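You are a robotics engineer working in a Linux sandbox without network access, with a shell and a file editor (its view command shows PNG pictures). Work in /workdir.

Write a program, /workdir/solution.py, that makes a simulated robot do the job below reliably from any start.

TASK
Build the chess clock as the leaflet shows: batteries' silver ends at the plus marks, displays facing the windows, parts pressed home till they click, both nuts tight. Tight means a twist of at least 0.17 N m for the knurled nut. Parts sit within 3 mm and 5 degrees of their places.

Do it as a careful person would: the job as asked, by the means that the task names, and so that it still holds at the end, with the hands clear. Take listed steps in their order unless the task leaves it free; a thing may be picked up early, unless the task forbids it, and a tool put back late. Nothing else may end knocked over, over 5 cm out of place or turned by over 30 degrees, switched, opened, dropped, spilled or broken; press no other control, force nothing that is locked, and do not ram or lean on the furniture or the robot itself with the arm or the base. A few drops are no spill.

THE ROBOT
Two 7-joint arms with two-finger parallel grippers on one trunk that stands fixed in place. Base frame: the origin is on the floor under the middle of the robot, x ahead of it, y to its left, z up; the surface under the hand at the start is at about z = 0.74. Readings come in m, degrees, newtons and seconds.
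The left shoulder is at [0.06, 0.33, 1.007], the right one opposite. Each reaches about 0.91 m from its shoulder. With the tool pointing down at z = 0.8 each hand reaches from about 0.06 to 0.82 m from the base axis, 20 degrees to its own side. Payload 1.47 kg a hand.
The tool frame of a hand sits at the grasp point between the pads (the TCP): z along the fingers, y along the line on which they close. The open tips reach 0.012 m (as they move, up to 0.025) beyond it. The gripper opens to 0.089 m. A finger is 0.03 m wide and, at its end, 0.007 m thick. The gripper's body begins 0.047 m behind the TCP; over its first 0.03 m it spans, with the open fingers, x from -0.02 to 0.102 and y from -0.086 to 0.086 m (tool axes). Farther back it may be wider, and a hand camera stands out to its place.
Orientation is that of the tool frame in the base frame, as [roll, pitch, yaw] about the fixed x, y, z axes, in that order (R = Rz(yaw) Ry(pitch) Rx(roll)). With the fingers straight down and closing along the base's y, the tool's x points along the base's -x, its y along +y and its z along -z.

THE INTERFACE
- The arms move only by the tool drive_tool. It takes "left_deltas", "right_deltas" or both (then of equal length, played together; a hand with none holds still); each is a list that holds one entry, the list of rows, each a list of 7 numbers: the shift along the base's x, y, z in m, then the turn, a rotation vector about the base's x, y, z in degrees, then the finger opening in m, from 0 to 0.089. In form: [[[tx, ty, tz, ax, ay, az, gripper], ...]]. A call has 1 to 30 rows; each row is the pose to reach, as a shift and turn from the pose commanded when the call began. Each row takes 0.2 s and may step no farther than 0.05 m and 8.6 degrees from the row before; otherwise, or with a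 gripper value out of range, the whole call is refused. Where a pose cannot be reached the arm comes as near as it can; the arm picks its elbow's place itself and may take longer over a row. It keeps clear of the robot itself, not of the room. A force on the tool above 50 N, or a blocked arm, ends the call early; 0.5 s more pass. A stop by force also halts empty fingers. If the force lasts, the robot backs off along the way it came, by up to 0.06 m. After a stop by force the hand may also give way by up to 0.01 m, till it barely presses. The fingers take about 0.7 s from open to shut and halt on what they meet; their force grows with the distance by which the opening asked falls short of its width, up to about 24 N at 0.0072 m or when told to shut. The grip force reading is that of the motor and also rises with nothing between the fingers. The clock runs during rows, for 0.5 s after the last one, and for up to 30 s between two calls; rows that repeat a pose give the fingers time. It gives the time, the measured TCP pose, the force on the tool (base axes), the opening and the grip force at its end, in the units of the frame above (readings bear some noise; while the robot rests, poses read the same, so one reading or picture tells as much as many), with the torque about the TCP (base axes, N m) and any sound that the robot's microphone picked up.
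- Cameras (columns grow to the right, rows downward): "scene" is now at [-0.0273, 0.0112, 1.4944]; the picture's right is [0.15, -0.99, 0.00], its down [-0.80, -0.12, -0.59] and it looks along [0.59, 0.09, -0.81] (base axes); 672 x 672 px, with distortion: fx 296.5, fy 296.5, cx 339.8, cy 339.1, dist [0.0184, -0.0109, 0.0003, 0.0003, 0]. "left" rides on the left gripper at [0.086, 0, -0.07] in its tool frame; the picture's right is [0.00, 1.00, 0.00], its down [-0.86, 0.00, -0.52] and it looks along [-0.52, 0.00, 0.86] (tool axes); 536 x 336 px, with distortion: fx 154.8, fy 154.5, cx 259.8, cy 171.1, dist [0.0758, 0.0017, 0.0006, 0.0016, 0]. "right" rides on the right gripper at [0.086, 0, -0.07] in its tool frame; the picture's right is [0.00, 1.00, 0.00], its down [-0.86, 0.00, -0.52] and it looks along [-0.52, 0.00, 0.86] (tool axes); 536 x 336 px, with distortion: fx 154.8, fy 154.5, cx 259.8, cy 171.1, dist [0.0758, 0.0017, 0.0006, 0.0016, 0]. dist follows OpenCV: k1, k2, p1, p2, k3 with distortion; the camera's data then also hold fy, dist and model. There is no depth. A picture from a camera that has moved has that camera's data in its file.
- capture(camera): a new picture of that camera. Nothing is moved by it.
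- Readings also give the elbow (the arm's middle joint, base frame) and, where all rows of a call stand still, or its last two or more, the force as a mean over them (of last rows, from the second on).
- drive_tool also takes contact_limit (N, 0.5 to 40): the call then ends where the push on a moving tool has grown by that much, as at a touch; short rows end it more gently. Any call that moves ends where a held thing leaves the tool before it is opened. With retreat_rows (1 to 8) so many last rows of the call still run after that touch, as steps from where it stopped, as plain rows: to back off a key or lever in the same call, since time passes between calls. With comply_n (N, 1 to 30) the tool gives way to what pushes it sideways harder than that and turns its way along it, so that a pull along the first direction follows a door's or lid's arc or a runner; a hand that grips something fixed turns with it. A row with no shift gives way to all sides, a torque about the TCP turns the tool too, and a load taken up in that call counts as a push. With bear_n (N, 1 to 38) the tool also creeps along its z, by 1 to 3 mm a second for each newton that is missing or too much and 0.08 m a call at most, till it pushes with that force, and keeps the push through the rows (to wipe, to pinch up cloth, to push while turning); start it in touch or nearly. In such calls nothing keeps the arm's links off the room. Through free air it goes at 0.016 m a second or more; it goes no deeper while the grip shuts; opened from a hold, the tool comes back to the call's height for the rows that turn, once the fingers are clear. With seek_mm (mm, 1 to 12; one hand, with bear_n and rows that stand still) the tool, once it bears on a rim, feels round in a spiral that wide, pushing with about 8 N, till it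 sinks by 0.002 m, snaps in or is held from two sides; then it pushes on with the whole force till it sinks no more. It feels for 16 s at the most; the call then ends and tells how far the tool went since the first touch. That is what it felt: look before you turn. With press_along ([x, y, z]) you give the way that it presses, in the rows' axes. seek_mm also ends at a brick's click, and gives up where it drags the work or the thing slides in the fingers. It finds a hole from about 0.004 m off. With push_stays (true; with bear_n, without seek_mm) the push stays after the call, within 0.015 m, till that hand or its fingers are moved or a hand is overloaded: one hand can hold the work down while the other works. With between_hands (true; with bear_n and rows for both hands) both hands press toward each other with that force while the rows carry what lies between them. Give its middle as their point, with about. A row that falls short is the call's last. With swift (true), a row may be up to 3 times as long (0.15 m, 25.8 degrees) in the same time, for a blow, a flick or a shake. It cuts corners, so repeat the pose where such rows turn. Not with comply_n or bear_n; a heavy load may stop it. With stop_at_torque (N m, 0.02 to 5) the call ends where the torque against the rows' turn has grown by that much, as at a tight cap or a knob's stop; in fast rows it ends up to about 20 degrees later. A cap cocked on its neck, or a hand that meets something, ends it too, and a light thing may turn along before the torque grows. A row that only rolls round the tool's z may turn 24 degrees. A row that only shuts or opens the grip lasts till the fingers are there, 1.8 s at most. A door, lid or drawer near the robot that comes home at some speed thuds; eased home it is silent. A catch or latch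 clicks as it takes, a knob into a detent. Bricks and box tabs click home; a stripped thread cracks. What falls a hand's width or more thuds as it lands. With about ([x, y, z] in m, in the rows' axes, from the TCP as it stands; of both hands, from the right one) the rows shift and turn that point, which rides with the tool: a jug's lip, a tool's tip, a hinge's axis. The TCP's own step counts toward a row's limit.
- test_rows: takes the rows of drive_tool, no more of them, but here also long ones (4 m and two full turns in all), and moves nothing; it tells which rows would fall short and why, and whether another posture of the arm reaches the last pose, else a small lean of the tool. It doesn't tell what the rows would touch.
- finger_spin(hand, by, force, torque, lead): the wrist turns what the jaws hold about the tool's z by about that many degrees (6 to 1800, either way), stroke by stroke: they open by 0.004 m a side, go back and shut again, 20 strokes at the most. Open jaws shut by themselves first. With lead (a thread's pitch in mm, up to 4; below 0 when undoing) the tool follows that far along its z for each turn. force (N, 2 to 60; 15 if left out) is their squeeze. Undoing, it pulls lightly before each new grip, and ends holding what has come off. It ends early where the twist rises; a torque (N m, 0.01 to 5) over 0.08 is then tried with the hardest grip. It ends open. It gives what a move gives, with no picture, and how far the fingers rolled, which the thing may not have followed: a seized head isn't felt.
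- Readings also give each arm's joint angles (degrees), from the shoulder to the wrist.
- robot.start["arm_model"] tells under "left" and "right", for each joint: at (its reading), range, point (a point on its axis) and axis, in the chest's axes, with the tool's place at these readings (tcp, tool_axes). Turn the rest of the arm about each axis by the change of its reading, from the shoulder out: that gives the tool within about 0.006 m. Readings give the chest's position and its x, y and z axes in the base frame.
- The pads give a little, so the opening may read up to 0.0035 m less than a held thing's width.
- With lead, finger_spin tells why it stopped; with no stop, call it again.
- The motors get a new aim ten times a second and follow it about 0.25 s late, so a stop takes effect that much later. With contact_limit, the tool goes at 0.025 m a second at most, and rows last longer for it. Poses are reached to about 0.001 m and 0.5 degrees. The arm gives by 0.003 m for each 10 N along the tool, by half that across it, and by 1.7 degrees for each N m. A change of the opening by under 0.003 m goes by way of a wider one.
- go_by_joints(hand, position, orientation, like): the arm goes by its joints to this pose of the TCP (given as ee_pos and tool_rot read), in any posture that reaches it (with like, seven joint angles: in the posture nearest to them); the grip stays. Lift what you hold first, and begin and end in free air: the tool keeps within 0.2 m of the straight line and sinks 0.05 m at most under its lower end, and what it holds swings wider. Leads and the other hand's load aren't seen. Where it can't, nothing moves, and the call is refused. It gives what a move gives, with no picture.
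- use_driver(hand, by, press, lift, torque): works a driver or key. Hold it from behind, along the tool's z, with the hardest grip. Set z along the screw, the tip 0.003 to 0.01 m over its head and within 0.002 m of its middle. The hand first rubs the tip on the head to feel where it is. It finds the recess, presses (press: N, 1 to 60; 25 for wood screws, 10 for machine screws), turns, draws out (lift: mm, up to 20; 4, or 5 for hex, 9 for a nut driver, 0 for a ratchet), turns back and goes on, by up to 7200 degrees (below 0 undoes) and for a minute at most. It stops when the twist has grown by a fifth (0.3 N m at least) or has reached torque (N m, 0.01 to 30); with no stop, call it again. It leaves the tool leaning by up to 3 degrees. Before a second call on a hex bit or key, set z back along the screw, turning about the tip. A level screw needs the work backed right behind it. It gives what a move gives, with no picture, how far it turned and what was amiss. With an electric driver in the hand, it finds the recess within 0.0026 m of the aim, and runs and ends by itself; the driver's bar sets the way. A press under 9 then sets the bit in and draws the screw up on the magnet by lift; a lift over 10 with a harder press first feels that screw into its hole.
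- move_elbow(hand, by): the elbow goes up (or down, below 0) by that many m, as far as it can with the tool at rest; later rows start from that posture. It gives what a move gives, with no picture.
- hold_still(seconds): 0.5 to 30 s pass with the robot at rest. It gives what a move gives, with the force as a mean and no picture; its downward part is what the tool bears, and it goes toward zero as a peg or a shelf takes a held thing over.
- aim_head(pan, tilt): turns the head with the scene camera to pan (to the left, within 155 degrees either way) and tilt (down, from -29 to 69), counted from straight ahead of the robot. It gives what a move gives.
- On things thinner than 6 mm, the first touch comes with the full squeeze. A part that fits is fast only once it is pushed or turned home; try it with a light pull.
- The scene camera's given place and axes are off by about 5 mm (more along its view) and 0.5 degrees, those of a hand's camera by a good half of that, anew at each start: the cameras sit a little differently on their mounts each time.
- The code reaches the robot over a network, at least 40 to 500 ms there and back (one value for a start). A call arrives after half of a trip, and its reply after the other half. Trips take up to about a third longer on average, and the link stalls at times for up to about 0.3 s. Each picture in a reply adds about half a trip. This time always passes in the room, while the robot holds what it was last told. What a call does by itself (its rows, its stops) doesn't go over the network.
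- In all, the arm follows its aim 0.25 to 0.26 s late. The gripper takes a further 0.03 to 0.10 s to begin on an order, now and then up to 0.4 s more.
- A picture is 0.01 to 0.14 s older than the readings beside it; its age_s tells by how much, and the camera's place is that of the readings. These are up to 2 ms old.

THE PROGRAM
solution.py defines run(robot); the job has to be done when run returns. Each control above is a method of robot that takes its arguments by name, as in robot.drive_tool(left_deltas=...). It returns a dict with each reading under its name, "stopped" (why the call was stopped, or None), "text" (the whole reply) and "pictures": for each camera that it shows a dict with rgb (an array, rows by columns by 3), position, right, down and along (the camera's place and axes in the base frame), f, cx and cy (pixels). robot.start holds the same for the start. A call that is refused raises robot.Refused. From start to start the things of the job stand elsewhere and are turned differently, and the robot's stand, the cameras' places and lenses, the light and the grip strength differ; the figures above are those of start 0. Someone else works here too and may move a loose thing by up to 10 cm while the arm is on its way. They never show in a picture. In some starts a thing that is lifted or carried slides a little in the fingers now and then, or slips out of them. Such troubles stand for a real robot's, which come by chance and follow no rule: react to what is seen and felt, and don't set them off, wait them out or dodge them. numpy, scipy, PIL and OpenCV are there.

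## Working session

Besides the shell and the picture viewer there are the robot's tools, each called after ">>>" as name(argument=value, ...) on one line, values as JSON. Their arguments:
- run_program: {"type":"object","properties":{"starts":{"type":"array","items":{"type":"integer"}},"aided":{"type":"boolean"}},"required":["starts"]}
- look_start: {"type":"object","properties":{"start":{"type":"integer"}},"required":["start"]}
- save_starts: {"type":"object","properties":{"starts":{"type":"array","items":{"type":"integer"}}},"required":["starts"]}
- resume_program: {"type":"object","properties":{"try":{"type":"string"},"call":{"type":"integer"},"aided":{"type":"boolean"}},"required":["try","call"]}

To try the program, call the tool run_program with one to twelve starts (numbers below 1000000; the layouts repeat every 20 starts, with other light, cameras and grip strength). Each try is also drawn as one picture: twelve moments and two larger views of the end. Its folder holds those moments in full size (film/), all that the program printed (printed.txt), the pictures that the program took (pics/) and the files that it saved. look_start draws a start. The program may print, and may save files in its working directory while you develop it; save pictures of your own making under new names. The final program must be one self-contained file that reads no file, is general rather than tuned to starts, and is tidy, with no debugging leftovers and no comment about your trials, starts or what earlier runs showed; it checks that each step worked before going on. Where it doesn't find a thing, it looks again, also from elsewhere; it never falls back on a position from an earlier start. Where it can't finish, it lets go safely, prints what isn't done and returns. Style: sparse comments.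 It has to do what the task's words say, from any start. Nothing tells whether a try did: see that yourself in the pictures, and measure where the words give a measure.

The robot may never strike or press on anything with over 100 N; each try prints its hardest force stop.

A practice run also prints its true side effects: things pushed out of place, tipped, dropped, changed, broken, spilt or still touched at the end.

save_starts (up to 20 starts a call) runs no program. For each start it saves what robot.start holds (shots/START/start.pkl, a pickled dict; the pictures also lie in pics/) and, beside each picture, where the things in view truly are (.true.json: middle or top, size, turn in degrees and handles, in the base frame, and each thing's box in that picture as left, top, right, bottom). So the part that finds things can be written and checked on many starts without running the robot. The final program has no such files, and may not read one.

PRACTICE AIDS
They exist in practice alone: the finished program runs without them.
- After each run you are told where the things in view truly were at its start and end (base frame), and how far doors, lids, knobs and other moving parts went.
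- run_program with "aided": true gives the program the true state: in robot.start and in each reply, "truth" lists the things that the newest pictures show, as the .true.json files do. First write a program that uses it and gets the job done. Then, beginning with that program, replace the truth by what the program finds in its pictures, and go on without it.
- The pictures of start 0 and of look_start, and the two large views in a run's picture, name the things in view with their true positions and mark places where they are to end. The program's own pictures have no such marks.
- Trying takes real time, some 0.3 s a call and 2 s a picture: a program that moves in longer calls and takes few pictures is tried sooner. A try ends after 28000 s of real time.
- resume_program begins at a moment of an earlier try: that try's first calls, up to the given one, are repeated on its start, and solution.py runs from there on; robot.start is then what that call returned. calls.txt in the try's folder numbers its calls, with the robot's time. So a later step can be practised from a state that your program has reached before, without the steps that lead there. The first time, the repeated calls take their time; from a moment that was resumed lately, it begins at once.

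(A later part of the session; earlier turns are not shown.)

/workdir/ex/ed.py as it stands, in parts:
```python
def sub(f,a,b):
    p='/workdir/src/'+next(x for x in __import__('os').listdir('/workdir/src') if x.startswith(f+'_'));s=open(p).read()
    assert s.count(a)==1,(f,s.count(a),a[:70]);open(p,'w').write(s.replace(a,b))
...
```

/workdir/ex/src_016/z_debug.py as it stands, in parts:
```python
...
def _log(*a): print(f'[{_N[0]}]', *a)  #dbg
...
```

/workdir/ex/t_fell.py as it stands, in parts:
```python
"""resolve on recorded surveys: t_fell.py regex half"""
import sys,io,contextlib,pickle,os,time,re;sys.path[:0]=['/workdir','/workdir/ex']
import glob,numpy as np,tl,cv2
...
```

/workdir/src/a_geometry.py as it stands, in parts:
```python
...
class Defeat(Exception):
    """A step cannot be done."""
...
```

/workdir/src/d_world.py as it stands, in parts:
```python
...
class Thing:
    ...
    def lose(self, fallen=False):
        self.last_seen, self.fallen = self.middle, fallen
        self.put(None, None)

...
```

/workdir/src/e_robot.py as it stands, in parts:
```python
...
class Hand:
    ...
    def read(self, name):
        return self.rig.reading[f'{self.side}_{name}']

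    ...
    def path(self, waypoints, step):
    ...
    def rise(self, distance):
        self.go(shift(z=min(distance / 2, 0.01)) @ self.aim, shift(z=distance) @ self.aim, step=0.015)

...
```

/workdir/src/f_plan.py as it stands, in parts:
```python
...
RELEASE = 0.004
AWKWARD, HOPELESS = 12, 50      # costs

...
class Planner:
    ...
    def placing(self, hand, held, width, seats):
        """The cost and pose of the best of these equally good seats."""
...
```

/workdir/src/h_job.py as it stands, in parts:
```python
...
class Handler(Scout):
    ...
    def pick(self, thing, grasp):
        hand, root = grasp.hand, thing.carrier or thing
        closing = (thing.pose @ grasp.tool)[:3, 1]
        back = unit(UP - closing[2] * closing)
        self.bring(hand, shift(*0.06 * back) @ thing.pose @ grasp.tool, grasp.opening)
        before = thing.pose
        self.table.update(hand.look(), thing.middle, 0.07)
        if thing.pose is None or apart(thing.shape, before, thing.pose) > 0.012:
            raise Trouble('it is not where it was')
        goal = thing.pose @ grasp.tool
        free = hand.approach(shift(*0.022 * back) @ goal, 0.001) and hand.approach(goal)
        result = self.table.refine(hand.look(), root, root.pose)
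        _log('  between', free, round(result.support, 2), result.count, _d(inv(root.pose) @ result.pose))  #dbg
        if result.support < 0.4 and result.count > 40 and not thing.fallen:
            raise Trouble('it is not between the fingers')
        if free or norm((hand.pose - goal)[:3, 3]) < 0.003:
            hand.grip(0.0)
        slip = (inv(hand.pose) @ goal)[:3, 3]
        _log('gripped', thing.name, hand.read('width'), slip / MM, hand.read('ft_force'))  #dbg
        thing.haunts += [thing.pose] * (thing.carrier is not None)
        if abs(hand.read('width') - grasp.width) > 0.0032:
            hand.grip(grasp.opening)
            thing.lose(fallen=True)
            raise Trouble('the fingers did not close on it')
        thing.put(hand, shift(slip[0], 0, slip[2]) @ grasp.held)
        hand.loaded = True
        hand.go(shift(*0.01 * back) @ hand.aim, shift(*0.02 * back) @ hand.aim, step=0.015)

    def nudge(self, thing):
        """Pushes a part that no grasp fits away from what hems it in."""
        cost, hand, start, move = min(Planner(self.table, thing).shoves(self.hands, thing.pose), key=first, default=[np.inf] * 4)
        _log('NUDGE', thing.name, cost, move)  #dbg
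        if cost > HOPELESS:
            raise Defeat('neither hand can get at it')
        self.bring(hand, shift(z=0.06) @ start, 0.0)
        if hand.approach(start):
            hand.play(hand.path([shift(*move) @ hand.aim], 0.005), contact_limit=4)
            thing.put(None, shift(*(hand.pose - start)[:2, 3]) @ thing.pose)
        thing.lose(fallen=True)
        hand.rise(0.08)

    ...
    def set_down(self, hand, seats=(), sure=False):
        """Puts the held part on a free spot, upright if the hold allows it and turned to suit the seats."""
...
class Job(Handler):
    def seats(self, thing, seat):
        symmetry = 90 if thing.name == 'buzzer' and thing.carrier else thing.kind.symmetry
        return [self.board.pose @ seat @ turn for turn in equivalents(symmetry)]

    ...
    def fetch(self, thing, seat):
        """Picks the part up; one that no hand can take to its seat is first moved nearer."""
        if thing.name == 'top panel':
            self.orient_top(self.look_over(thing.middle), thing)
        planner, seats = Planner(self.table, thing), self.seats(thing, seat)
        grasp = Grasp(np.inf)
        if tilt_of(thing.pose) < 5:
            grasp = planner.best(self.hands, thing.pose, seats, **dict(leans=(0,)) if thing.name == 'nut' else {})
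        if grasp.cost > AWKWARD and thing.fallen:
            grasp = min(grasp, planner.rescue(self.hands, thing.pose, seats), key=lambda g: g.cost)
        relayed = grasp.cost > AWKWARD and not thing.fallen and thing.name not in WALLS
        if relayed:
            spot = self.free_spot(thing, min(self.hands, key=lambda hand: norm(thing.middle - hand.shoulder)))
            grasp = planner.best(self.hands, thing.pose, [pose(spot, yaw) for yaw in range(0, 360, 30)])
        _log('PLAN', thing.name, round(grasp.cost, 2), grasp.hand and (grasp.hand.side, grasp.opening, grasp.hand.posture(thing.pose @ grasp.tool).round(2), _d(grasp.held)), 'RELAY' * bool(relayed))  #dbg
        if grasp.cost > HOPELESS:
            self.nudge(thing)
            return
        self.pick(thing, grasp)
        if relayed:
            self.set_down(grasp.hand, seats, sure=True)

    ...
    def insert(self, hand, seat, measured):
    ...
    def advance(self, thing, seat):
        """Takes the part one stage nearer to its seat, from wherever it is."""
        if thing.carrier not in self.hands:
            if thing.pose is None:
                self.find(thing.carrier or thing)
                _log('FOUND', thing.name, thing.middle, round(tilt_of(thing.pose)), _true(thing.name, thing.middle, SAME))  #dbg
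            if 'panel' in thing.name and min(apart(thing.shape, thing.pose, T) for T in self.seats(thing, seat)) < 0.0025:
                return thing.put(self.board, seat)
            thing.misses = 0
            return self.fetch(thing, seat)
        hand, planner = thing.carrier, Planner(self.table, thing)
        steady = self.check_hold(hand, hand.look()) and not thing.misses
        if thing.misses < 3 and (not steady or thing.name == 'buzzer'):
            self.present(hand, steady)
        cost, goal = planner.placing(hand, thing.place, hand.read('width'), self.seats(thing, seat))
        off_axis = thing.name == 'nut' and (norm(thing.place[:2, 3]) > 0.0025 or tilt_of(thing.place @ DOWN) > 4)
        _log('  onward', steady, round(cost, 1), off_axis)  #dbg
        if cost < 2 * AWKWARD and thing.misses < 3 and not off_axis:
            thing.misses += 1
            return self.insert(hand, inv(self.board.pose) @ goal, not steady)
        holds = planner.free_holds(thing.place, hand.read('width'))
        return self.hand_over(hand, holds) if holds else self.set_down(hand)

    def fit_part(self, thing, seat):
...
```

```bash
cd /workdir && cat src/d_world.py src/z_debug.py; cat build.sh ex/mk.py ev sl
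```

```text
# ---------------------------------------------------------------- what is on the table

@dataclass(frozen=True)
class Kind:
    shape: Shape
    hue: int
    symmetry: int = 360     # the turn after which it looks the same; 0 if round
    width: float = 0        # mm between the pads
    pinch: float = 0        # mm from its underside up to where it is held
    bite: float = 0         # mm that the finger tips reach beyond that
    floor: float = 0        # mm from its underside up to the lowest place for a finger
    depth: float = 0        # mm from first touching its place to being home
    offsets: tuple = (0,)   # mm along it where it may be held
    short: float = 0        # mm short of home where it stays by itself if let go


KINDS = {
    'board': Kind(BOARD, GREEN),
    'rack': Kind(RACK, WARM),
    'stand': Kind(STAND, WARM),
    'tray': Kind(TRAY, WARM, 180),
    'buzzer': Kind(BUZZER, BLACK, 0, 15, 12.5, 5, 7, 6),
    'timer': Kind(TIMER, BLUE, 180, 16, 9, 3, 5.8, 5.6, (6.5, -6.5)),
    'battery': Kind(BATTERY, BLUE, 360, 14, 7, 3, 2, 12, (7, -7), 5),
    'display': Kind(DISPLAY, BLACK, 360, 7, 30, 9, 15, 6),
    'window panel': Kind(WINDOW_PANEL, WARM, 180, 4, 46, 4.5, 41.5, 50, (24, -24), 20),
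    'long panel': Kind(LONG_PANEL, WARM, 180, 4, 42, 8, 25, 50, (25, -25, 40, -40), 20),
    'short panel': Kind(SHORT_PANEL, WARM, 180, 4, 42, 8, 25, 50, short=20),
    'top panel': Kind(TOP_PANEL, WARM, 360, 14, 13, 6.5, 6, 14),
    'nut': Kind(NUT, WARM, 0, 25, 9, 4.5, 2, 9),
    'yellow button': Kind(button_shape('yellow', 17), WARM, 0, 17, 9, 5, 2, 8),
    'red button': Kind(button_shape('red', 17), RED, 0, 17, 9, 5, 2, 8),
    'black button': Kind(button_shape('black', 30), BLACK, 0, 30, 9, 5, 2, 8),
    'white button': Kind(button_shape('ivory', 30), WHITE, 0, 30, 9, 5, 2, 8),
}
HOLDS = {
    'rack': [('window panel', 0, 0, 4), ('long panel', 0, 50, 4), ('short panel', 52, -50, 4),
             ('short panel', -52, -50, 4)],
    'stand': [('display', 43, 0, 3), ('display', -43, 0, 3)],
}
LOOSE = ['top panel', 'battery', 'battery', 'timer', 'black button', 'buzzer', 'white button', 'red button',
         'nut', 'nut', 'yellow button', 'tray']
WALLS = ('window panel', 'long panel', 'short panel')
ON_TABLE = np.array([0.01, 0.01, 0, 0, 0, 10])
ANY_WAY = np.array([0.01, 0.01, 0.01, 10, 10, 10])


class Thing:
    """place is relative to what carries it, if anything does, and None while it is not found.

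    A fallen thing may lie in any attitude; its haunts are poses that it is likely to drop into.
    """

    def __init__(self, name, carrier=None, place=None):
        self.name, self.kind, self.shape = name, KINDS[name], KINDS[name].shape
        self.large = self.shape.radius > 0.06
        self.carrier, self.place = carrier, place
        self.last_seen, self.fallen, self.haunts, self.misses = None, False, [], 0

    @property
    def pose(self):
        if self.carrier is None or self.place is None:
            return self.place
        return None if self.carrier.pose is None else self.carrier.pose @ self.place

    @property
    def middle(self):
        return carry(self.pose, self.shape.middle)

    def put(self, carrier, place):
        self.carrier, self.place = carrier, place

    def lose(self, fallen=False):
        self.last_seen, self.fallen = self.middle, fallen
        self.put(None, None)

    def places(self):
        """Its place and, for a round thing that has fallen, the like-looking one that is upside down."""
        flipped = self.place @ turned(SAME, [np.pi, 0, 0], self.shape.centre[0])
        return [self.place] + [flipped] * (self.fallen and not self.kind.symmetry)

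    def most_upright(self, T):
        """Of the poses that look the same as this one, the most upright."""
        if self.kind.symmetry == 0:
            return T @ pose(yaw=np.degrees(np.arctan2(T[2, 1], T[2, 0])))
        rolls = [np.arctan2(-T[2, 1], T[2, 2])] if self.name == 'battery' else [0, np.pi * (self.name in WALLS)]
        return min((T @ turned(SAME, [roll, 0, 0], self.shape.middle) for roll in rolls), key=tilt_of)


class Table:
    def __init__(self):
        self.z = 0.74
        self.board = Thing('board')
        self.things = [self.board]
        for name, parts in HOLDS.items():
            holder = Thing(name)
            self.things += [holder] + [Thing(n, holder, shift(*np.array(at) * MM)) for n, *at in parts]
        self.things += [Thing(name) for name in LOOSE]
        self.map = self.surface = self.bare = self.walls = None

    def bodies(self, *without):
        return [(t.shape, t.pose) for t in self.things
                if t.pose is not None and t not in without and t.carrier not in without]

    def members(self, thing, T=SAME):
        return [(thing.shape, T)] + [(t.shape, T @ t.place) for t in self.things if t.carrier is thing]

    def missing(self):
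        return [t for t in self.things if t.place is None and not t.fallen]

    def locate(self, view, thing, guesses, radius):
        """The best score and pose for the thing, from guesses that are up to radius off."""
        size, middle = thing.shape.radius, thing.shape.middle
        centre = np.array([*carry(guesses[0], middle)[:2], self.z + 0.008])
        cell = max(size / 36, norm(centre - view.eye) / view.lens[0, 0] * 0.55)
        plan = Plan(view, centre, radius + 1.7 * size + 8 * cell + 0.01, cell, self.bodies(thing))

        def trial(T, turn=0):
            T = turned(T, np.radians(turn) * UP, carry(T, middle))
            score, move = plan.match(self.members(thing, T), thing.kind.hue)
            return score, shift(*move) @ T

        best = max(map(trial, guesses), key=first)
        if len(guesses) > 1:
            best = max((trial(best[1], turn) for turn in (0, -3, 3, -6, 6)), key=first)
        return best

    def refine(self, view, thing, T, reach=4):
        reaches = (*range(reach if thing.large else 4, 1, -1), 2)
        return fit(self.members(thing), T, [(view, SAME, self.bodies(thing))], ON_TABLE, reaches)

    def orient(self, view, thing):
        """Turns the thing end for end if its colours suit the view better that way."""
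        pivot = thing.shape.centre[0]
        half_turn = turned(SAME, np.pi * UP, pivot)
        cell = 0.7 * norm(thing.middle - view.eye) / view.lens[0, 0]
        plan = Plan(view, carry(thing.pose, pivot), 1.6 * thing.shape.radius, cell, self.bodies(thing, thing.carrier or thing))
        lead = plan.prefers(self.members(thing, thing.pose), self.members(thing, thing.pose @ half_turn))
        _log('  orient', thing.name, round(lead, 2))  #dbg
        if lead < 0:
            thing.place = thing.place @ half_turn

    def track(self, view, thing, radius=0.01, turn=8):
        """Measures anew a thing that has moved and turned no more than that; tells whether it was found."""
        result = self.refine(view, thing, thing.pose)
        guesses = [turned(thing.pose, np.radians(yaw) * UP, thing.middle) for yaw in range(-turn, turn + 1, 8)]
        if result.support < 0.75:
            score, T = self.locate(view, thing, guesses, radius)
            for guess in [T] * (score > 0.45) + guesses * (turn == 8):
                result = max(result, self.refine(view, thing, guess, 8), key=lambda r: r.support * min(r.count, result.count))
        _log('track', thing.name, round(result.support, 2), result.count, _d(inv(thing.pose) @ result.pose))  #dbg
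        _show(view, self.members(thing, result.pose), self.bodies(thing), thing.name)  #dbg
        if result.support > 0.55:
            thing.place = result.pose
        return result.support > 0.55

    def around(self, view, centre, radius, share):
        """The things that stand near centre with that share of them in sight."""
        standing = [t for t in self.things if t.carrier is None and t.place is not None and not t.fallen]
        return [t for t in standing if norm(t.middle - centre) < radius + t.shape.radius / 2
                and view.sees(carry(t.pose, t.shape.points[::5]), self.bodies(t)).mean() > share]

    def search(self, view, centre, radius, wanted, close=True):
        """Looks in one view for the wanted things."""
        plan = Plan(view, np.array([*centre[:2], self.z + 0.008]), radius, 0.002 if close else 0.004, self.bodies())
        options = []
        for thing in {t.name: t for t in wanted}.values():
            kind, size = thing.kind, np.sort(thing.shape.high - thing.shape.low)
            for spot, area, rgb in plan.blobs(kind.hue):
                if 0.25 < area / (size[1] * size[2]) < 4 and tint_suits(thing, rgb) and (not close or self.inland(spot) > 0.008):
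                    guesses = [pose([*spot[:2], self.z], yaw) for yaw in range(0, kind.symmetry or 1, 12)]
                    score, T = self.locate(view, thing, guesses, 0.5 * thing.shape.radius)
                    if score > 0.58:
                        result = self.refine(view, thing, T)
                        _log('  option', thing.name, round(score, 2), round(result.support, 2), spot[:2].round(3))  #dbg
                        options.append(((score + result.support) / 2 if close else score, result.pose, thing.name, spot))
        taken = []
        for score, T, name, spot in sorted(options, key=first, reverse=True):
            thing = next((t for t in wanted if t.name == name and t.place is None), None)
            if thing and (score > 0.68 or not close) and all(norm(spot - s) > 0.012 for s in taken):
                _log('found', thing.name, round(score, 2), T[:2, 3].round(3), round(yaw_of(T)), round(tilt_of(T)))  #dbg
                thing.put(None, T)
                for part in self.things:
                    if thing in (part, part.carrier) and part.kind.symmetry == 360:
                        self.orient(view, part)
                taken.append(spot)

    def update(self, view, centre, radius):
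        """Checks the things around centre against a close view, and looks there for missing ones."""
        obscured = any(thing.fallen and thing.place is None for thing in self.things)
        for thing in self.around(view, centre, radius, 0.7):
            if not self.track(view, thing) and thing is not self.board and not obscured:
                thing.lose()
        for large in (True, False):
            wanted = [t for t in self.missing() if t.large == large]
            if wanted:
                self.search(view, centre, 0.2, wanted)

    def evidence(self, view, thing, centre, radius, cell):
        """Evidence for the thing, leaving out what is seen past the table's edge."""
        result = Evidence(view, centre, radius, cell, self.bodies(thing))
        ground = view.eye + result.rays * (self.z - view.eye[2]) / np.minimum(result.rays[:, 2:], -1e-6)
        result.gain[(self.inland(ground) < 0.012) & np.isinf(result.depth)] = 0
        return result

    def trace(self, views, thing, spots):
        """How strong the best sign of a fallen thing is among the spots, and where it is."""
        shape, centre = thing.shape, spots.mean(0)
        radius, cell = norm(spots - centre).max() + shape.radius, np.sort(shape.high - shape.low)[1] / 8
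        signs = np.sqrt([self.evidence(view, thing, centre, radius, cell).around(spots, shape) for view in views]).mean(0) ** 2
        patch = (signs >= 0.5 * signs.max()) & (norm(spots - spots[signs.argmax()]) < 1.6 * shape.radius)
        return signs.max(), spots[patch].mean(0)

    def resolve(self, views, thing, spot):
        """The pose of a thing that lies near the spot in any attitude, or None."""
        shape, hub, known = thing.shape, thing.shape.centre[0], self.bodies(thing)
        ticks = np.linspace(-1, 1, 31) * (0.04 + shape.radius)
        seed = self.trace(views, thing, lattice(spot[0] + ticks, spot[1] + ticks, self.z + np.arange(0.004, 0.09, 0.004)))[1]
        evidence = [self.evidence(view, thing, seed, 1.6 * shape.radius + 0.012, shape.radius / 13) for view in views]
        area = np.prod(np.sort(shape.high - shape.low)[1:]) * len(views)
        stride, shots = np.repeat([0.15 + 4 * shape.radius, 1.5], 3), [(view, SAME, known) for view in views]

        def score(T):
            return sum(e.support(shape, T) for e in evidence) / area

        def merit(option):
            bonus, result = option
            points = carry(result.pose, shape.points)
            room = min(points[:, 2].min() - self.z, *(s.distance(carry(inv(T), points)) for s, T in known))
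            sunk = max(0, -room - 0.0015) * all(apart(shape, T, result.pose) > 0.005 for T in thing.haunts)
            return bonus + result.support + 0.3 * score(result.pose) + 0.25 * np.log(result.count + 1) - 60 * sunk

        def variants(T):
            """Fits from this start: freely, and, which is likelier, at rest on what lies beneath."""
            above = carry(T, shape.middle) + 0.01 * UP
            floors = {self.z, max(self.z, above[2] - cast(known, above, -UP[None])[0][0])}
            starts = [(0, T, ANY_WAY)] + [(0.1, grounded(shape, T, z), ON_TABLE) for z in floors if np.abs(T[2, :3]).max() > 0.9999]
            return [(bonus, fit([(shape, SAME)], start, shots, slack)) for bonus, start, slack in starts]

        attitudes = [twist([0, 0, 0, *v]) for v in Rotation.random(150, 0).as_rotvec()]
        rough = climb(score, shape, [centred(shape, T, at) for T in attitudes for at in (seed, spot)], 2 * stride * ANY_WAY, 1)[0]
        middle = carry(rough, shape.middle)
        starts = climb(score, shape, [rough] + [centred(shape, T, middle) for T in attitudes], stride * ANY_WAY, 3)
        for pitch, roll in [(0, 0), (90, 0), (180, 0), (-90, 0), (0, 90), (0, -90)][:6 if thing.kind.symmetry else 3]:
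            level = max((centred(shape, pose(yaw=yaw, pitch=pitch, roll=roll), middle) for yaw in range(0, 360, 15)), key=score)
            starts += climb(score, shape, [level], stride * ANY_WAY * [1, 1, 1, 0, 0, 1], 1)
        if not thing.kind.symmetry:
            starts += [pose(carry(rough, hub), yaw, 90) @ shift(*-hub) for yaw in range(0, 360, 30)]
        options = [option for T in starts for option in variants(T)]
        options += [(0.12, fit([(shape, SAME)], T, shots, ON_TABLE)) for T in thing.haunts
                    if norm((T[:3, 3] - spot)[:2]) < ticks[-1]]
        rough = max(options, key=merit)[1].pose
        options += [option for axis in np.eye(3) for option in variants(rough @ turned(SAME, np.pi * axis, hub))]
        best = max(options, key=merit)[1]
        for o in sorted(options, key=merit)[-3:]: _log('  resolve', o[0], round(merit(o), 2), round(o[1].support, 2), o[1].count, round(score(o[1].pose), 2), carry(o[1].pose, shape.middle), round(tilt_of(o[1].pose)), _true(thing.name, carry(o[1].pose, shape.middle), SAME))  #dbg
        for v in views: _show(v, [(shape, best.pose)], known, 'fell')  #dbg
        if best.count > 80 and best.support + min(2 * score(best.pose), 0.3) > 0.85:
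            return thing.most_upright(best.pose)
        return None

    def inland(self, points):
        """How far the points are from the table's edge."""
        plan, distances = self.map
        cells = np.clip(np.rint((points - plan.grid[0, 0]) / plan.cell).astype(int), 0, len(distances) - 1)
        return distances[cells[..., 0], cells[..., 1]]

    def chart(self, view):
        """Maps the table top around the board, and takes what bounds it at the far side for walls."""
        plan = Plan(view, self.board.pose[:3, 3], 0.8, 0.004, self.bodies())
        r, g, b = np.moveaxis(cv2.blur(plan.rgb, (3, 3)), -1, 0)
        even = cv2.morphologyEx(g, cv2.MORPH_GRADIENT, square(3)) < 0.07
        bare = (plan.hue != HIDDEN) & even & (np.abs(r - b) < 0.08 * g) & (g > 0.7) & (g < 1.4)
        bare = cv2.morphologyEx(bare.astype(np.uint8), cv2.MORPH_OPEN, square(4))
        covered = cv2.dilate(bare, square(5)) | cv2.dilate(plan.known.astype(np.uint8), square(9))
        outline = max(cv2.findContours(covered, cv2.RETR_EXTERNAL, cv2.CHAIN_APPROX_NONE)[0], key=cv2.contourArea)
        top = cv2.drawContours(np.zeros_like(bare), [outline], -1, 1, -1)
        top = cv2.morphologyEx(top, cv2.MORPH_CLOSE, square(25))
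        self.map = plan, cv2.distanceTransform(top, cv2.DIST_L2, 3) * plan.cell
        self.surface, self.bare = (a[::2, ::2][top[::2, ::2] > 0] for a in (plan.grid, bare > 0))
        self.walls = plan.grid[:-1][top[:-1] > top[1:]]
        self.top, self.plan, self.baremap = top, plan, bare  #dbg


def square(size):
    return np.ones((size, size), np.uint8)


def tint_suits(thing, rgb):
    """Tells yellow plastic from brass."""
    yellowness = rgb[1] / rgb[0] - 0.25 * rgb[2] / rgb[0]
    return {'yellow button': yellowness > 0.72, 'nut': yellowness < 0.76}.get(thing.name, True)




import pickle as _pickle  #dbg
class _Recorder:  #dbg
    def __init__(self, robot):  #dbg
        self._r, self.start, self.Refused, self.n = robot, robot.start, robot.Refused, 0  #dbg
        self._f = open('record.pkl', 'wb'); self._dump('start', {}, robot.start)  #dbg
    def _dump(self, name, args, o):  #dbg
        o = dict(o); o['pictures'] = {c: {k: v for k, v in p.items() if k != 'rgb'} for c, p in o.get('pictures', {}).items()}  #dbg
        _pickle.dump((name, args, o), self._f); self._f.flush()  #dbg
    def __getattr__(self, name):  #dbg
        def f(**a):  #dbg
            o = getattr(self._r, name)(**a); self._dump(name, a, o); self.n += 1; _N[0] = self.n  #dbg
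            if name == 'capture': _TRUTH[:] = o.get('truth') or []  #dbg
            extra = [l for l in o['text'].split('\n') if l.split(':')[0] not in self.start and 'joints allow' not in l and 'mean' not in l[:40] and l.strip()]  #dbg
            opt = {k: (round(v, 2) if isinstance(v, float) else v) for k, v in a.items() if 'deltas' not in k and k != 'press_along'}  #dbg
            if name != 'capture' and (extra or opt):  #dbg
                s = a.get('hand') or ('left' if 'left_deltas' in a else 'right')  #dbg
                print(f'   [{self.n}] {name[:6]} {s[0]} {opt} F{o[s + "_ft_force"]} w{o[s + "_width"]}', ' | '.join(extra)[:420])  #dbg
            return o  #dbg
        return f  #dbg
_N = [0]  #dbg
def _log(*a): print(f'[{_N[0]}]', *a)  #dbg
def _d(T): return ' '.join(f'{v:.2f}' for v in [*(T[:3, 3] / MM), *np.degrees(rotvec_of(T))])  #dbg
def _show(view, bodies, others, tag):  #dbg
    nm = {id(k.shape): n for n, k in KINDS.items()}; B = lambda l: [(nm[id(s)], T) for s, T in l]  #dbg
    if _SAVE: _pickle.dump((_N[0], view._n, tag, view.given, view.mount, view._rob, B(bodies), B(others)), _SAVE[0]); _SAVE[0].flush()  #dbg
_SAVE, _TRUTH = [], []  #dbg
def _true(name, at, frame):  #dbg
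    c = [np.array(t['centre']) - at for t in _TRUTH if name.split()[-1] in t['name'] and 'centre' in t]  #dbg
    return 'true-est ' + str((min(c, key=norm) @ frame[:3, :3] / MM).round(1)) if c else ''  #dbg
_look = Rig.look  #dbg
def _look2(self, *a):  #dbg
    v = _look(self, *a); v._n = _N[0]; v._rob = [(h.read('width'), h.pose) for h in self.hands]; return v  #dbg
Rig.look = _look2  #dbg
_run = run  #dbg
def run(robot):  #dbg
    import contextlib, traceback; _SAVE.append(open('shows.pkl', 'wb'))  #dbg
    np.set_printoptions(precision=4, suppress=True, linewidth=200)  #dbg
    with open('log.txt', 'w', buffering=1) as f, contextlib.redirect_stdout(f):  #dbg
        try: _run(_Recorder(robot))  #dbg
        except Exception: print(traceback.format_exc())  #dbg
    print(''.join(open('log.txt').readlines()[-2:])[-300:])  #dbg
#!/bin/bash
# ./build.sh -> dev build ; ./build.sh final -> stripped
cd /workdir
if [ "$1" = final ]; then cat src/[a-y]_*.py | grep -v '#dbg$' > solution.py; else cat src/*.py > solution.py; fi
python3 -c "import ast;ast.parse(open('solution.py').read())" && wc -l solution.py
"""python3 ex/mk.py 'PLANS dict' seed 'where list': dev build + drop hook"""
import sys,os;sys.path[:0]=['/workdir'];import tl
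os.system('./build.sh')
ys={s:list(tl.start(s)['left_ee_pos'])+list(tl.start(s)['right_ee_pos']) for s in range(20)}
open('solution.py','a').write(f'\n_YS={ys}\n_PLANS={sys.argv[1]}\n_SEED={sys.argv[2]}\n_WHERE={sys.argv[3]}\n'+open('ex/x_drop.py').read())
#!/bin/bash
# ev RUN START...: events
r=$1; shift
for s in $*; do echo "== $s"; grep -h "DROP\|TROUBLE\|FOUND\|HANDOVER\|SETDOWN\|Stopped\|DEFEAT\|Error\|RELAY\|taken${M:+\|$M}" keep/$r/${r}_start$s/log.txt | sed 's/  */ /g; s/board .*true/true/; s/\(\.[0-9][0-9][0-9]\)[0-9]*/\1/g; s/true-est/e/; s/\(HANDOVER [a-z ]*\).*/\1/; s/\(taken [0-9.]*\).*/\1/;s/\(PLAN [a-z ]*[0-9.]*\).*RELAY/\1 RELAY/' | cut -c1-110 | awk '{k=$0; sub(/^\[[0-9]*\]/,"",k); if (k!=p && k!=q) print; q=p; p=k}'; done
#!/bin/bash
# sl RUN START from to [width]: log slice
awk -v a=$3 -v b=$4 '{ if (match($0,/\[[0-9]+\]/)) n=substr($0,RSTART+1,RLENGTH-2)+0; if (n>=a && n<=b) print }' keep/$1/$1_start$2/log.txt | grep -v "${X:-track\|go_by_\|option\|orient}" | sed "s/the [a-z]* tool went since the first touch/went/; s/it sank and bears again, or is held from two sides/sank/; s/drive_ //; s/array//; s/  */ /g" | ./f ${5:-200}
```

```bash
cd /workdir && cat src/g_scout.py
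```

```text
# ---------------------------------------------------------------- looking around

CLEAR = 0.105


class Scout:
    """Moves the hands over the table and keeps track of what is on it."""

    def __init__(self, robot):
        self.rig, self.table = Rig(robot), Table()
        self.hands, self.board = self.rig.hands, self.table.board
        self.head_mount = np.zeros(6)
        self.board_views = []

    def load(self, hand):
        return next((thing for thing in self.table.things if thing.carrier is hand), None)

    def park(self, hand):
        rest = hand.radial(45 * hand.sign, 0.36, self.table.z + 0.26)
        if norm((hand.aim - rest)[:3, 3]) > 0.02:
            hand.travel(rest, self.table.z + 0.2)

    def bring(self, hand, goal, opening=None):
        """Takes the hand over everything on the table to the goal, with the other hand out of the way."""
        self.park(self.other(hand))
        load = self.load(hand)
        hang = 0.025 if load is None else max(0.025, hand.pose[2, 3] - carry(load.pose, load.shape.corners)[:, 2].min())
        hand.travel(goal, self.table.z + CLEAR + hang, opening)

    def other(self, hand):
        return self.hands[hand is self.hands[0]]

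    def overview(self):
        for hand in self.hands:
            self.park(hand)
        return self.rig.look('scene', self.head_mount)

    def find_large(self, wanted):
        for pan, tilt in ((0, 52), (20, 58), (-20, 58)):
            self.rig.call('aim_head', pan=pan, tilt=tilt)
            view = self.overview()
            self.table.search(view, [0.55, 0], 0.66, [t for t in wanted if t.place is None], close=False)
            if all(thing.place is not None for thing in wanted):
                return view
        raise Trouble('not found: ' + ', '.join(t.name for t in wanted if t.place is None))

    def calibrate(self, hand):
        """Finds how the hand's camera sits on its mount from views of the board; gives the board's pose."""
        centre = self.board.pose[:3, 3] + 0.03 * UP
        outward = np.radians(4) * unit(np.cross(centre - hand.shoulder, UP))
        ring = [(50, -12, 0.06), (100, 18, -0.06), (155, -12, -0.06), (205, 18, 0.06), (260, -12, 0.06), (310, 10, -0.06)]
        views, poses = [], []
        for bearing, lean, aside in ring:
            T = pose(centre, hand.azimuth(centre) + bearing, lean) @ DOWN @ shift(-0.035, aside, -0.105)
            for _ in range(10):
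                goal = shift(z=max(0, self.table.z + CLEAR + 0.02 - T[2, 3])) @ T
                T = turned(T, outward, centre)
                if hand.reaches(goal):
                    self.bring(hand, goal, 0.0)
                    view = hand.look()
                    guess = self.table.locate(view, self.board, [self.board.pose], 0.04)[1]
                    result = fit([(BOARD, SAME)], guess, [(view, SAME, [])], np.array([0.01, 0.01, 0.01, 0.5, 0.5, 10]),
                                 (6, 5, 4, 3, 2))
                    _log('  view', round(result.support, 2), result.count, _d(result.pose))  #dbg
                    if result.support > 0.65:
                        views.append(view)
                        poses.append(result.pose)
                    break
        if len(views) < 4:
            raise Trouble(f'the {hand.side} camera does not make out the board')
        design = np.vstack([np.hstack([np.eye(3), -view.camera[:3, :3]]) for view in views])
        solution = np.linalg.lstsq(design, np.concatenate([T[:3, 3] for T in poses]), rcond=None)[0]
        hand.mount[:3] += solution[3:]
        result = fit([(BOARD, SAME)], pose(solution[:3], yaw_of(poses[0])), [(view, SAME, []) for view in views],
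                     np.array([0.01, 0.01, 0.01, 0, 0, 10]), (4, 3, 2, 2, 2, 2), [hand.mount])
        _log('calibrated', hand.side, round(result.support, 2), _d(result.pose), _d(twist(hand.mount)))  #dbg
        self.board_views += [(view, result.pose) for view in views]
        return result.pose

    def prepare(self):
        self.find_large([self.board])
        coarse = self.board.pose
        self.board.place = self.calibrate(self.hands[0])
        self.table.z = self.board.pose[2, 3]
        second = self.hands[1]
        second.bias += (self.board.pose - self.calibrate(second))[:3, 3]
        second.aim = shift(*second.bias) @ second.aim
        view = self.overview()
        self.head_mount[:3] += (self.board.pose - coarse)[:3, 3] @ view.camera[:3, :3]
        fit([(BOARD, SAME)], self.board.pose, [(view, SAME, [])], np.zeros(6), mounts=[self.head_mount])
        _log('head', _d(twist(self.head_mount)))  #dbg
        self.table.chart(self.find_large([t for t in self.table.missing() if t.large]))
        for _ in self.sweep(self.board.middle, 0.5, 16):
            if not self.table.missing():
                break

    def look_over(self, spot, hand=None, height=CLEAR + 0.03):
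        hand = hand or min(self.hands, key=lambda h: norm(spot - h.shoulder) + 0.15 * norm(spot - h.aim[:3, 3]))
        radius = np.clip(norm((spot - hand.shoulder)[:2]), 0.32, 0.9)
        for lean in range(0, 41, 5):
            goal = hand.radial(hand.azimuth(spot), radius, self.table.z, lean) @ shift(-0.03, 0, -0.17)
            goal[2, 3] = max(goal[2, 3], self.table.z + height)
            if hand.reaches(goal):
                break
        self.bring(hand, goal, 0.0)
        view = hand.look()
        self.table.update(view, spot, 0.12)
        return view

    def sweep(self, near, spread, looks):
        """Looks at the table patch by patch, the likeliest first; yields each view and its patch's middle."""
        table, inland = self.table, self.table.inland(self.table.surface)
        promise = np.where(table.bare, 0.02, 1) * np.exp(-norm(table.surface - near) / spread) * (inland > 0.02)
        for _ in range(looks):
            for shape, T in table.bodies():
                local = carry(inv(T), table.surface)[:, :2]
                promise[((local > shape.low[:2] - 0.01) & (local < shape.high[:2] + 0.01)).all(1)] = 0
            spot = max(table.surface[inland > 0.04][::23], key=lambda s: promise @ (norm(table.surface - s) < 0.11))
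            view = self.look_over(spot)
            _log('looked', spot[:2], 'missing', [t.name for t in table.missing()])  #dbg
            yield view, spot
            away = norm(table.surface - spot)
            seen = view.sees(table.surface, table.bodies()) & view.inside(view.pixels(table.surface), 15)
            promise *= np.where(seen & (away < 0.18), 0.05, np.where(away < 0.11, 0.5, 1))

    def survey(self, thing, spot):
        """Looks at the spot from three sides; gives the thing's pose if it lies there in any attitude."""
        hand, planner, views = min(self.hands, key=lambda h: norm(spot - h.shoulder)), Planner(self.table, thing), []
        lowest = max(spot[2] + min(thing.shape.radius, 0.06) + 0.04, self.table.z + 0.06)
        for bearing in sorted((75, 180, 285), reverse=bool(hand.posture(hand.aim)[3] > 180)):
            for lean, rise in product((0, 15, 30), (0, 0.025, 0.05, 0.08)):
                goal = hand.radial(hand.azimuth(spot), max(0.25, norm((spot - hand.shoulder)[:2])), lowest + rise, lean)
                goal = goal @ pose(yaw=180 - bearing) @ shift(-0.025)
                if planner.cost(hand, shift(z=-0.01) @ goal, 0.0, 0.05) < 2.5:
                    self.bring(hand, shift(z=max(0, self.table.z + CLEAR + 0.025 - goal[2, 3])) @ goal, 0.0)
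                    if not hand.approach(goal, np.inf):
                        hand.rise(0.02)
                    views.append(hand.look())
                    for neighbour in self.table.around(views[-1], spot, 0.1, 0.6):
                        self.table.track(views[-1], neighbour)
                    break
        return self.table.resolve(views, thing, spot) if len(views) > 1 else None

    def find(self, thing):
        """Looks for a thing that has been moved or has fallen."""
        table, near = self.table, thing.last_seen
        if not thing.fallen and thing.large:
            self.find_large([thing])
        elif not thing.fallen and near is not None:
            self.look_over(near)
        elif thing.fallen:
            thing.place = self.survey(thing, np.array([*near[:2], table.z + 0.02]))
        if thing.place is not None:
            return
        table.chart(self.overview())
        tried = []
        for view, middle in self.sweep(self.board.middle if near is None else near, 0.12, 16):
            spots = table.surface[norm(table.surface - middle) < 0.18] + 0.008 * UP
            for spot in tried:
                spots = spots[norm(spots - spot) > 0.04]
            sign, spot = table.trace([view], thing, spots)
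            _log('  trace', round(sign, 2), spot, _true(thing.name, spot, SAME))  #dbg
            if thing.place is None and sign > 0.08:
                thing.fallen, thing.place = True, self.survey(thing, spot)
                tried.append(spot)
            if thing.place is not None:
                return
        raise Defeat('it is nowhere to be seen')

    def follow_board(self, hand):
        """Measures the board's pose anew, from where the hand is if it can; gives the view that showed it."""
        view = hand.look()
        if self.table.track(view, self.board):
            return view
        for aside in (0, 0.08, -0.08):
            view = self.look_over(self.board.middle + [0, aside, 0], hand, 0.22)
            if self.table.track(view, self.board, 0.11, 48):
                return view
        raise Trouble('the board is not where it was')

    def plus_side(self, y):
        """1 or -1: toward which end of the board's y this battery holder has its plus mark."""
        leads = []
        for view, T in self.board_views:
            ends = [view.brightness(carry(T, np.array([[13 + arm, y + 22 * side, 10.3] for arm in (-3, 3)]) * MM), [(BOARD, T)])
                    for side in SIDES]
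            leads.append(ends[0] - ends[1])
        _log('plus', np.round(leads, 2))  #dbg
        return np.sign(np.nansum(leads))

    def orient_top(self, view, thing):
        """Tells from the corner holes which way round the top panel lies; False if the view doesn't show it."""
        sides = [view.brightness(carry(thing.pose, np.array([[x, 40 * side, 5.1] for x in (-87, 87)]) * MM),
                                 self.table.bodies(thing)) for side in SIDES]
        _log('corner holes', np.round(sides, 2))  #dbg
        if sides[1] < 0.7 * sides[0]:
            thing.place = thing.place @ pose(yaw=180)
        return min(sides) < 0.7 * max(sides)
```

```bash
cd /workdir && cat ex/ed.py && cat ex/x_drop.py && cat > /tmp/e1.py <<'EOF'
import sys; sys.path.insert(0,'/workdir/ex')
from ed import *
sub('h','''        """Pushes a part that no grasp fits away from what hems it in."""
        cost, hand, start, move = min(Planner(self.table, thing).shoves(self.hands, thing.pose), key=first, default=[np.inf] * 4)
        _log('NUDGE', thing.name, cost, move)  #dbg
        if cost > HOPELESS:
            raise Defeat('neither hand can get at it')
''','''        """Pushes a part away from what hems it in; tells whether there is a way to do so."""
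        shoves = Planner(self.table, thing).shoves(self.hands, thing.pose)
        cost, hand, start, move = min(shoves, key=first, default=[np.inf] * 4)
        _log('NUDGE', thing.name, cost, move)  #dbg
        if cost > HOPELESS:
            return False
''')
sub('h','''        thing.lose(fallen=True)
        hand.rise(0.08)

    def check_hold''','''        thing.lose(fallen=True)
        hand.rise(0.08)
        return True

    def check_hold''')
sub('h','''        if grasp.cost > HOPELESS:
            self.nudge(thing)
            return
''','''        if grasp.cost > CRAMPED and thing.fallen and self.nudge(thing):
            return
        if grasp.cost > HOPELESS:
            raise Defeat('neither hand can get at it')
''')
sub('f','AWKWARD, HOPELESS = 12, 50      # costs','AWKWARD, CRAMPED, HOPELESS = 12, 35, 90     # costs')
sub('h','''        cost, goal = planner.placing(hand, thing.place, hand.read('width'), self.seats(thing, seat))
''','''        seats = self.seats(thing, seat)
        cost, goal = planner.placing(hand, thing.place, hand.read('width'), seats)
''')
sub('h','if holds else self.set_down(hand)\n','if holds else self.set_down(hand, seats)\n')
EOF
python3 /tmp/e1.py && ./build.sh
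```

```text
def sub(f,a,b):
    p='/workdir/src/'+next(x for x in __import__('os').listdir('/workdir/src') if x.startswith(f+'_'));s=open(p).read()
    assert s.count(a)==1,(f,s.count(a),a[:70]);open(p,'w').write(s.replace(a,b))
def between(f,a,z,b):
    p='/workdir/src/'+next(x for x in __import__('os').listdir('/workdir/src') if x.startswith(f+'_'));s=open(p).read()
    assert s.count(a)==1,(f,s.count(a),a[:70]);i=s.index(a);j=s.index(z,i+1);open(p,'w').write(s[:i]+b+s[j:])

_START = min(_YS, key=lambda s: 0)
def _choose(self):
    key = self.rig.robot.start['left_ee_pos'] + self.rig.robot.start['right_ee_pos']
    start = min(_YS, key=lambda s: norm(np.subtract(_YS[s], key)))
    if start not in _PLANS: return _build(self)
    rng = np.random.default_rng(start + _SEED); keep, drops = _PLANS[start]; todo = [k in drops for k in keep]
    STEPS[:] = [STEPS[k] for k in keep]; state = {}
    fit_part, align = self.fit_part, self.align
    def fit2(thing, seat):
        state['drop'] = todo.pop(0)
        try: fit_part(thing, seat)
        except Defeat as e:
            _log('DEFEAT', thing.name, e); self.withdraw()
            if thing.pose is None: self.table.things.remove(thing)
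            else: thing.put(self.board, inv(self.board.pose) @ thing.pose)
    def align2(hand, seat, measured):
        if state.pop('drop', 0):
            thing = self.load(hand); goal = self.board.pose @ seat @ inv(thing.place); t = rng.choice(_WHERE)
            p = (1 - t) * hand.posture(hand.aim) + t * hand.posture(goal); p[2] = goal[2, 3] - seat[2, 3] + .1
            self.bring(hand, hand.posed(p)); _log('DROP', thing.name, t)
            hand.drive([shift(x=.002) @ hand.aim, shift(x=.004) @ hand.aim, hand.aim], hand.read('width') + .004); hand.drive([hand.aim] * 3, 0.0)
        align(hand, seat, measured)
    self.fit_part, self.align = fit2, align2
    _build(self)
_build, Job.build = Job.build, _choose
1875 solution.py
```

```bash
cd /workdir && sed -i 's/if grasp.cost > CRAMPED and thing.fallen and self.nudge(thing):/if grasp.cost > CRAMPED and not thing.carrier and self.nudge(thing):/' src/h_job.py && rm -rf ex/src_017 && cp -r src ex/src_017 && python3 ex/mk.py '{0:([0,1,2,3],[0,3]),1:([2,4,5],[5]),3:([4,5,6,7,8],[7]),4:([2,3,13,15],[13,15])}' 7 '[0.5,0.85,1.0]'
```

```text
1875 solution.py
```

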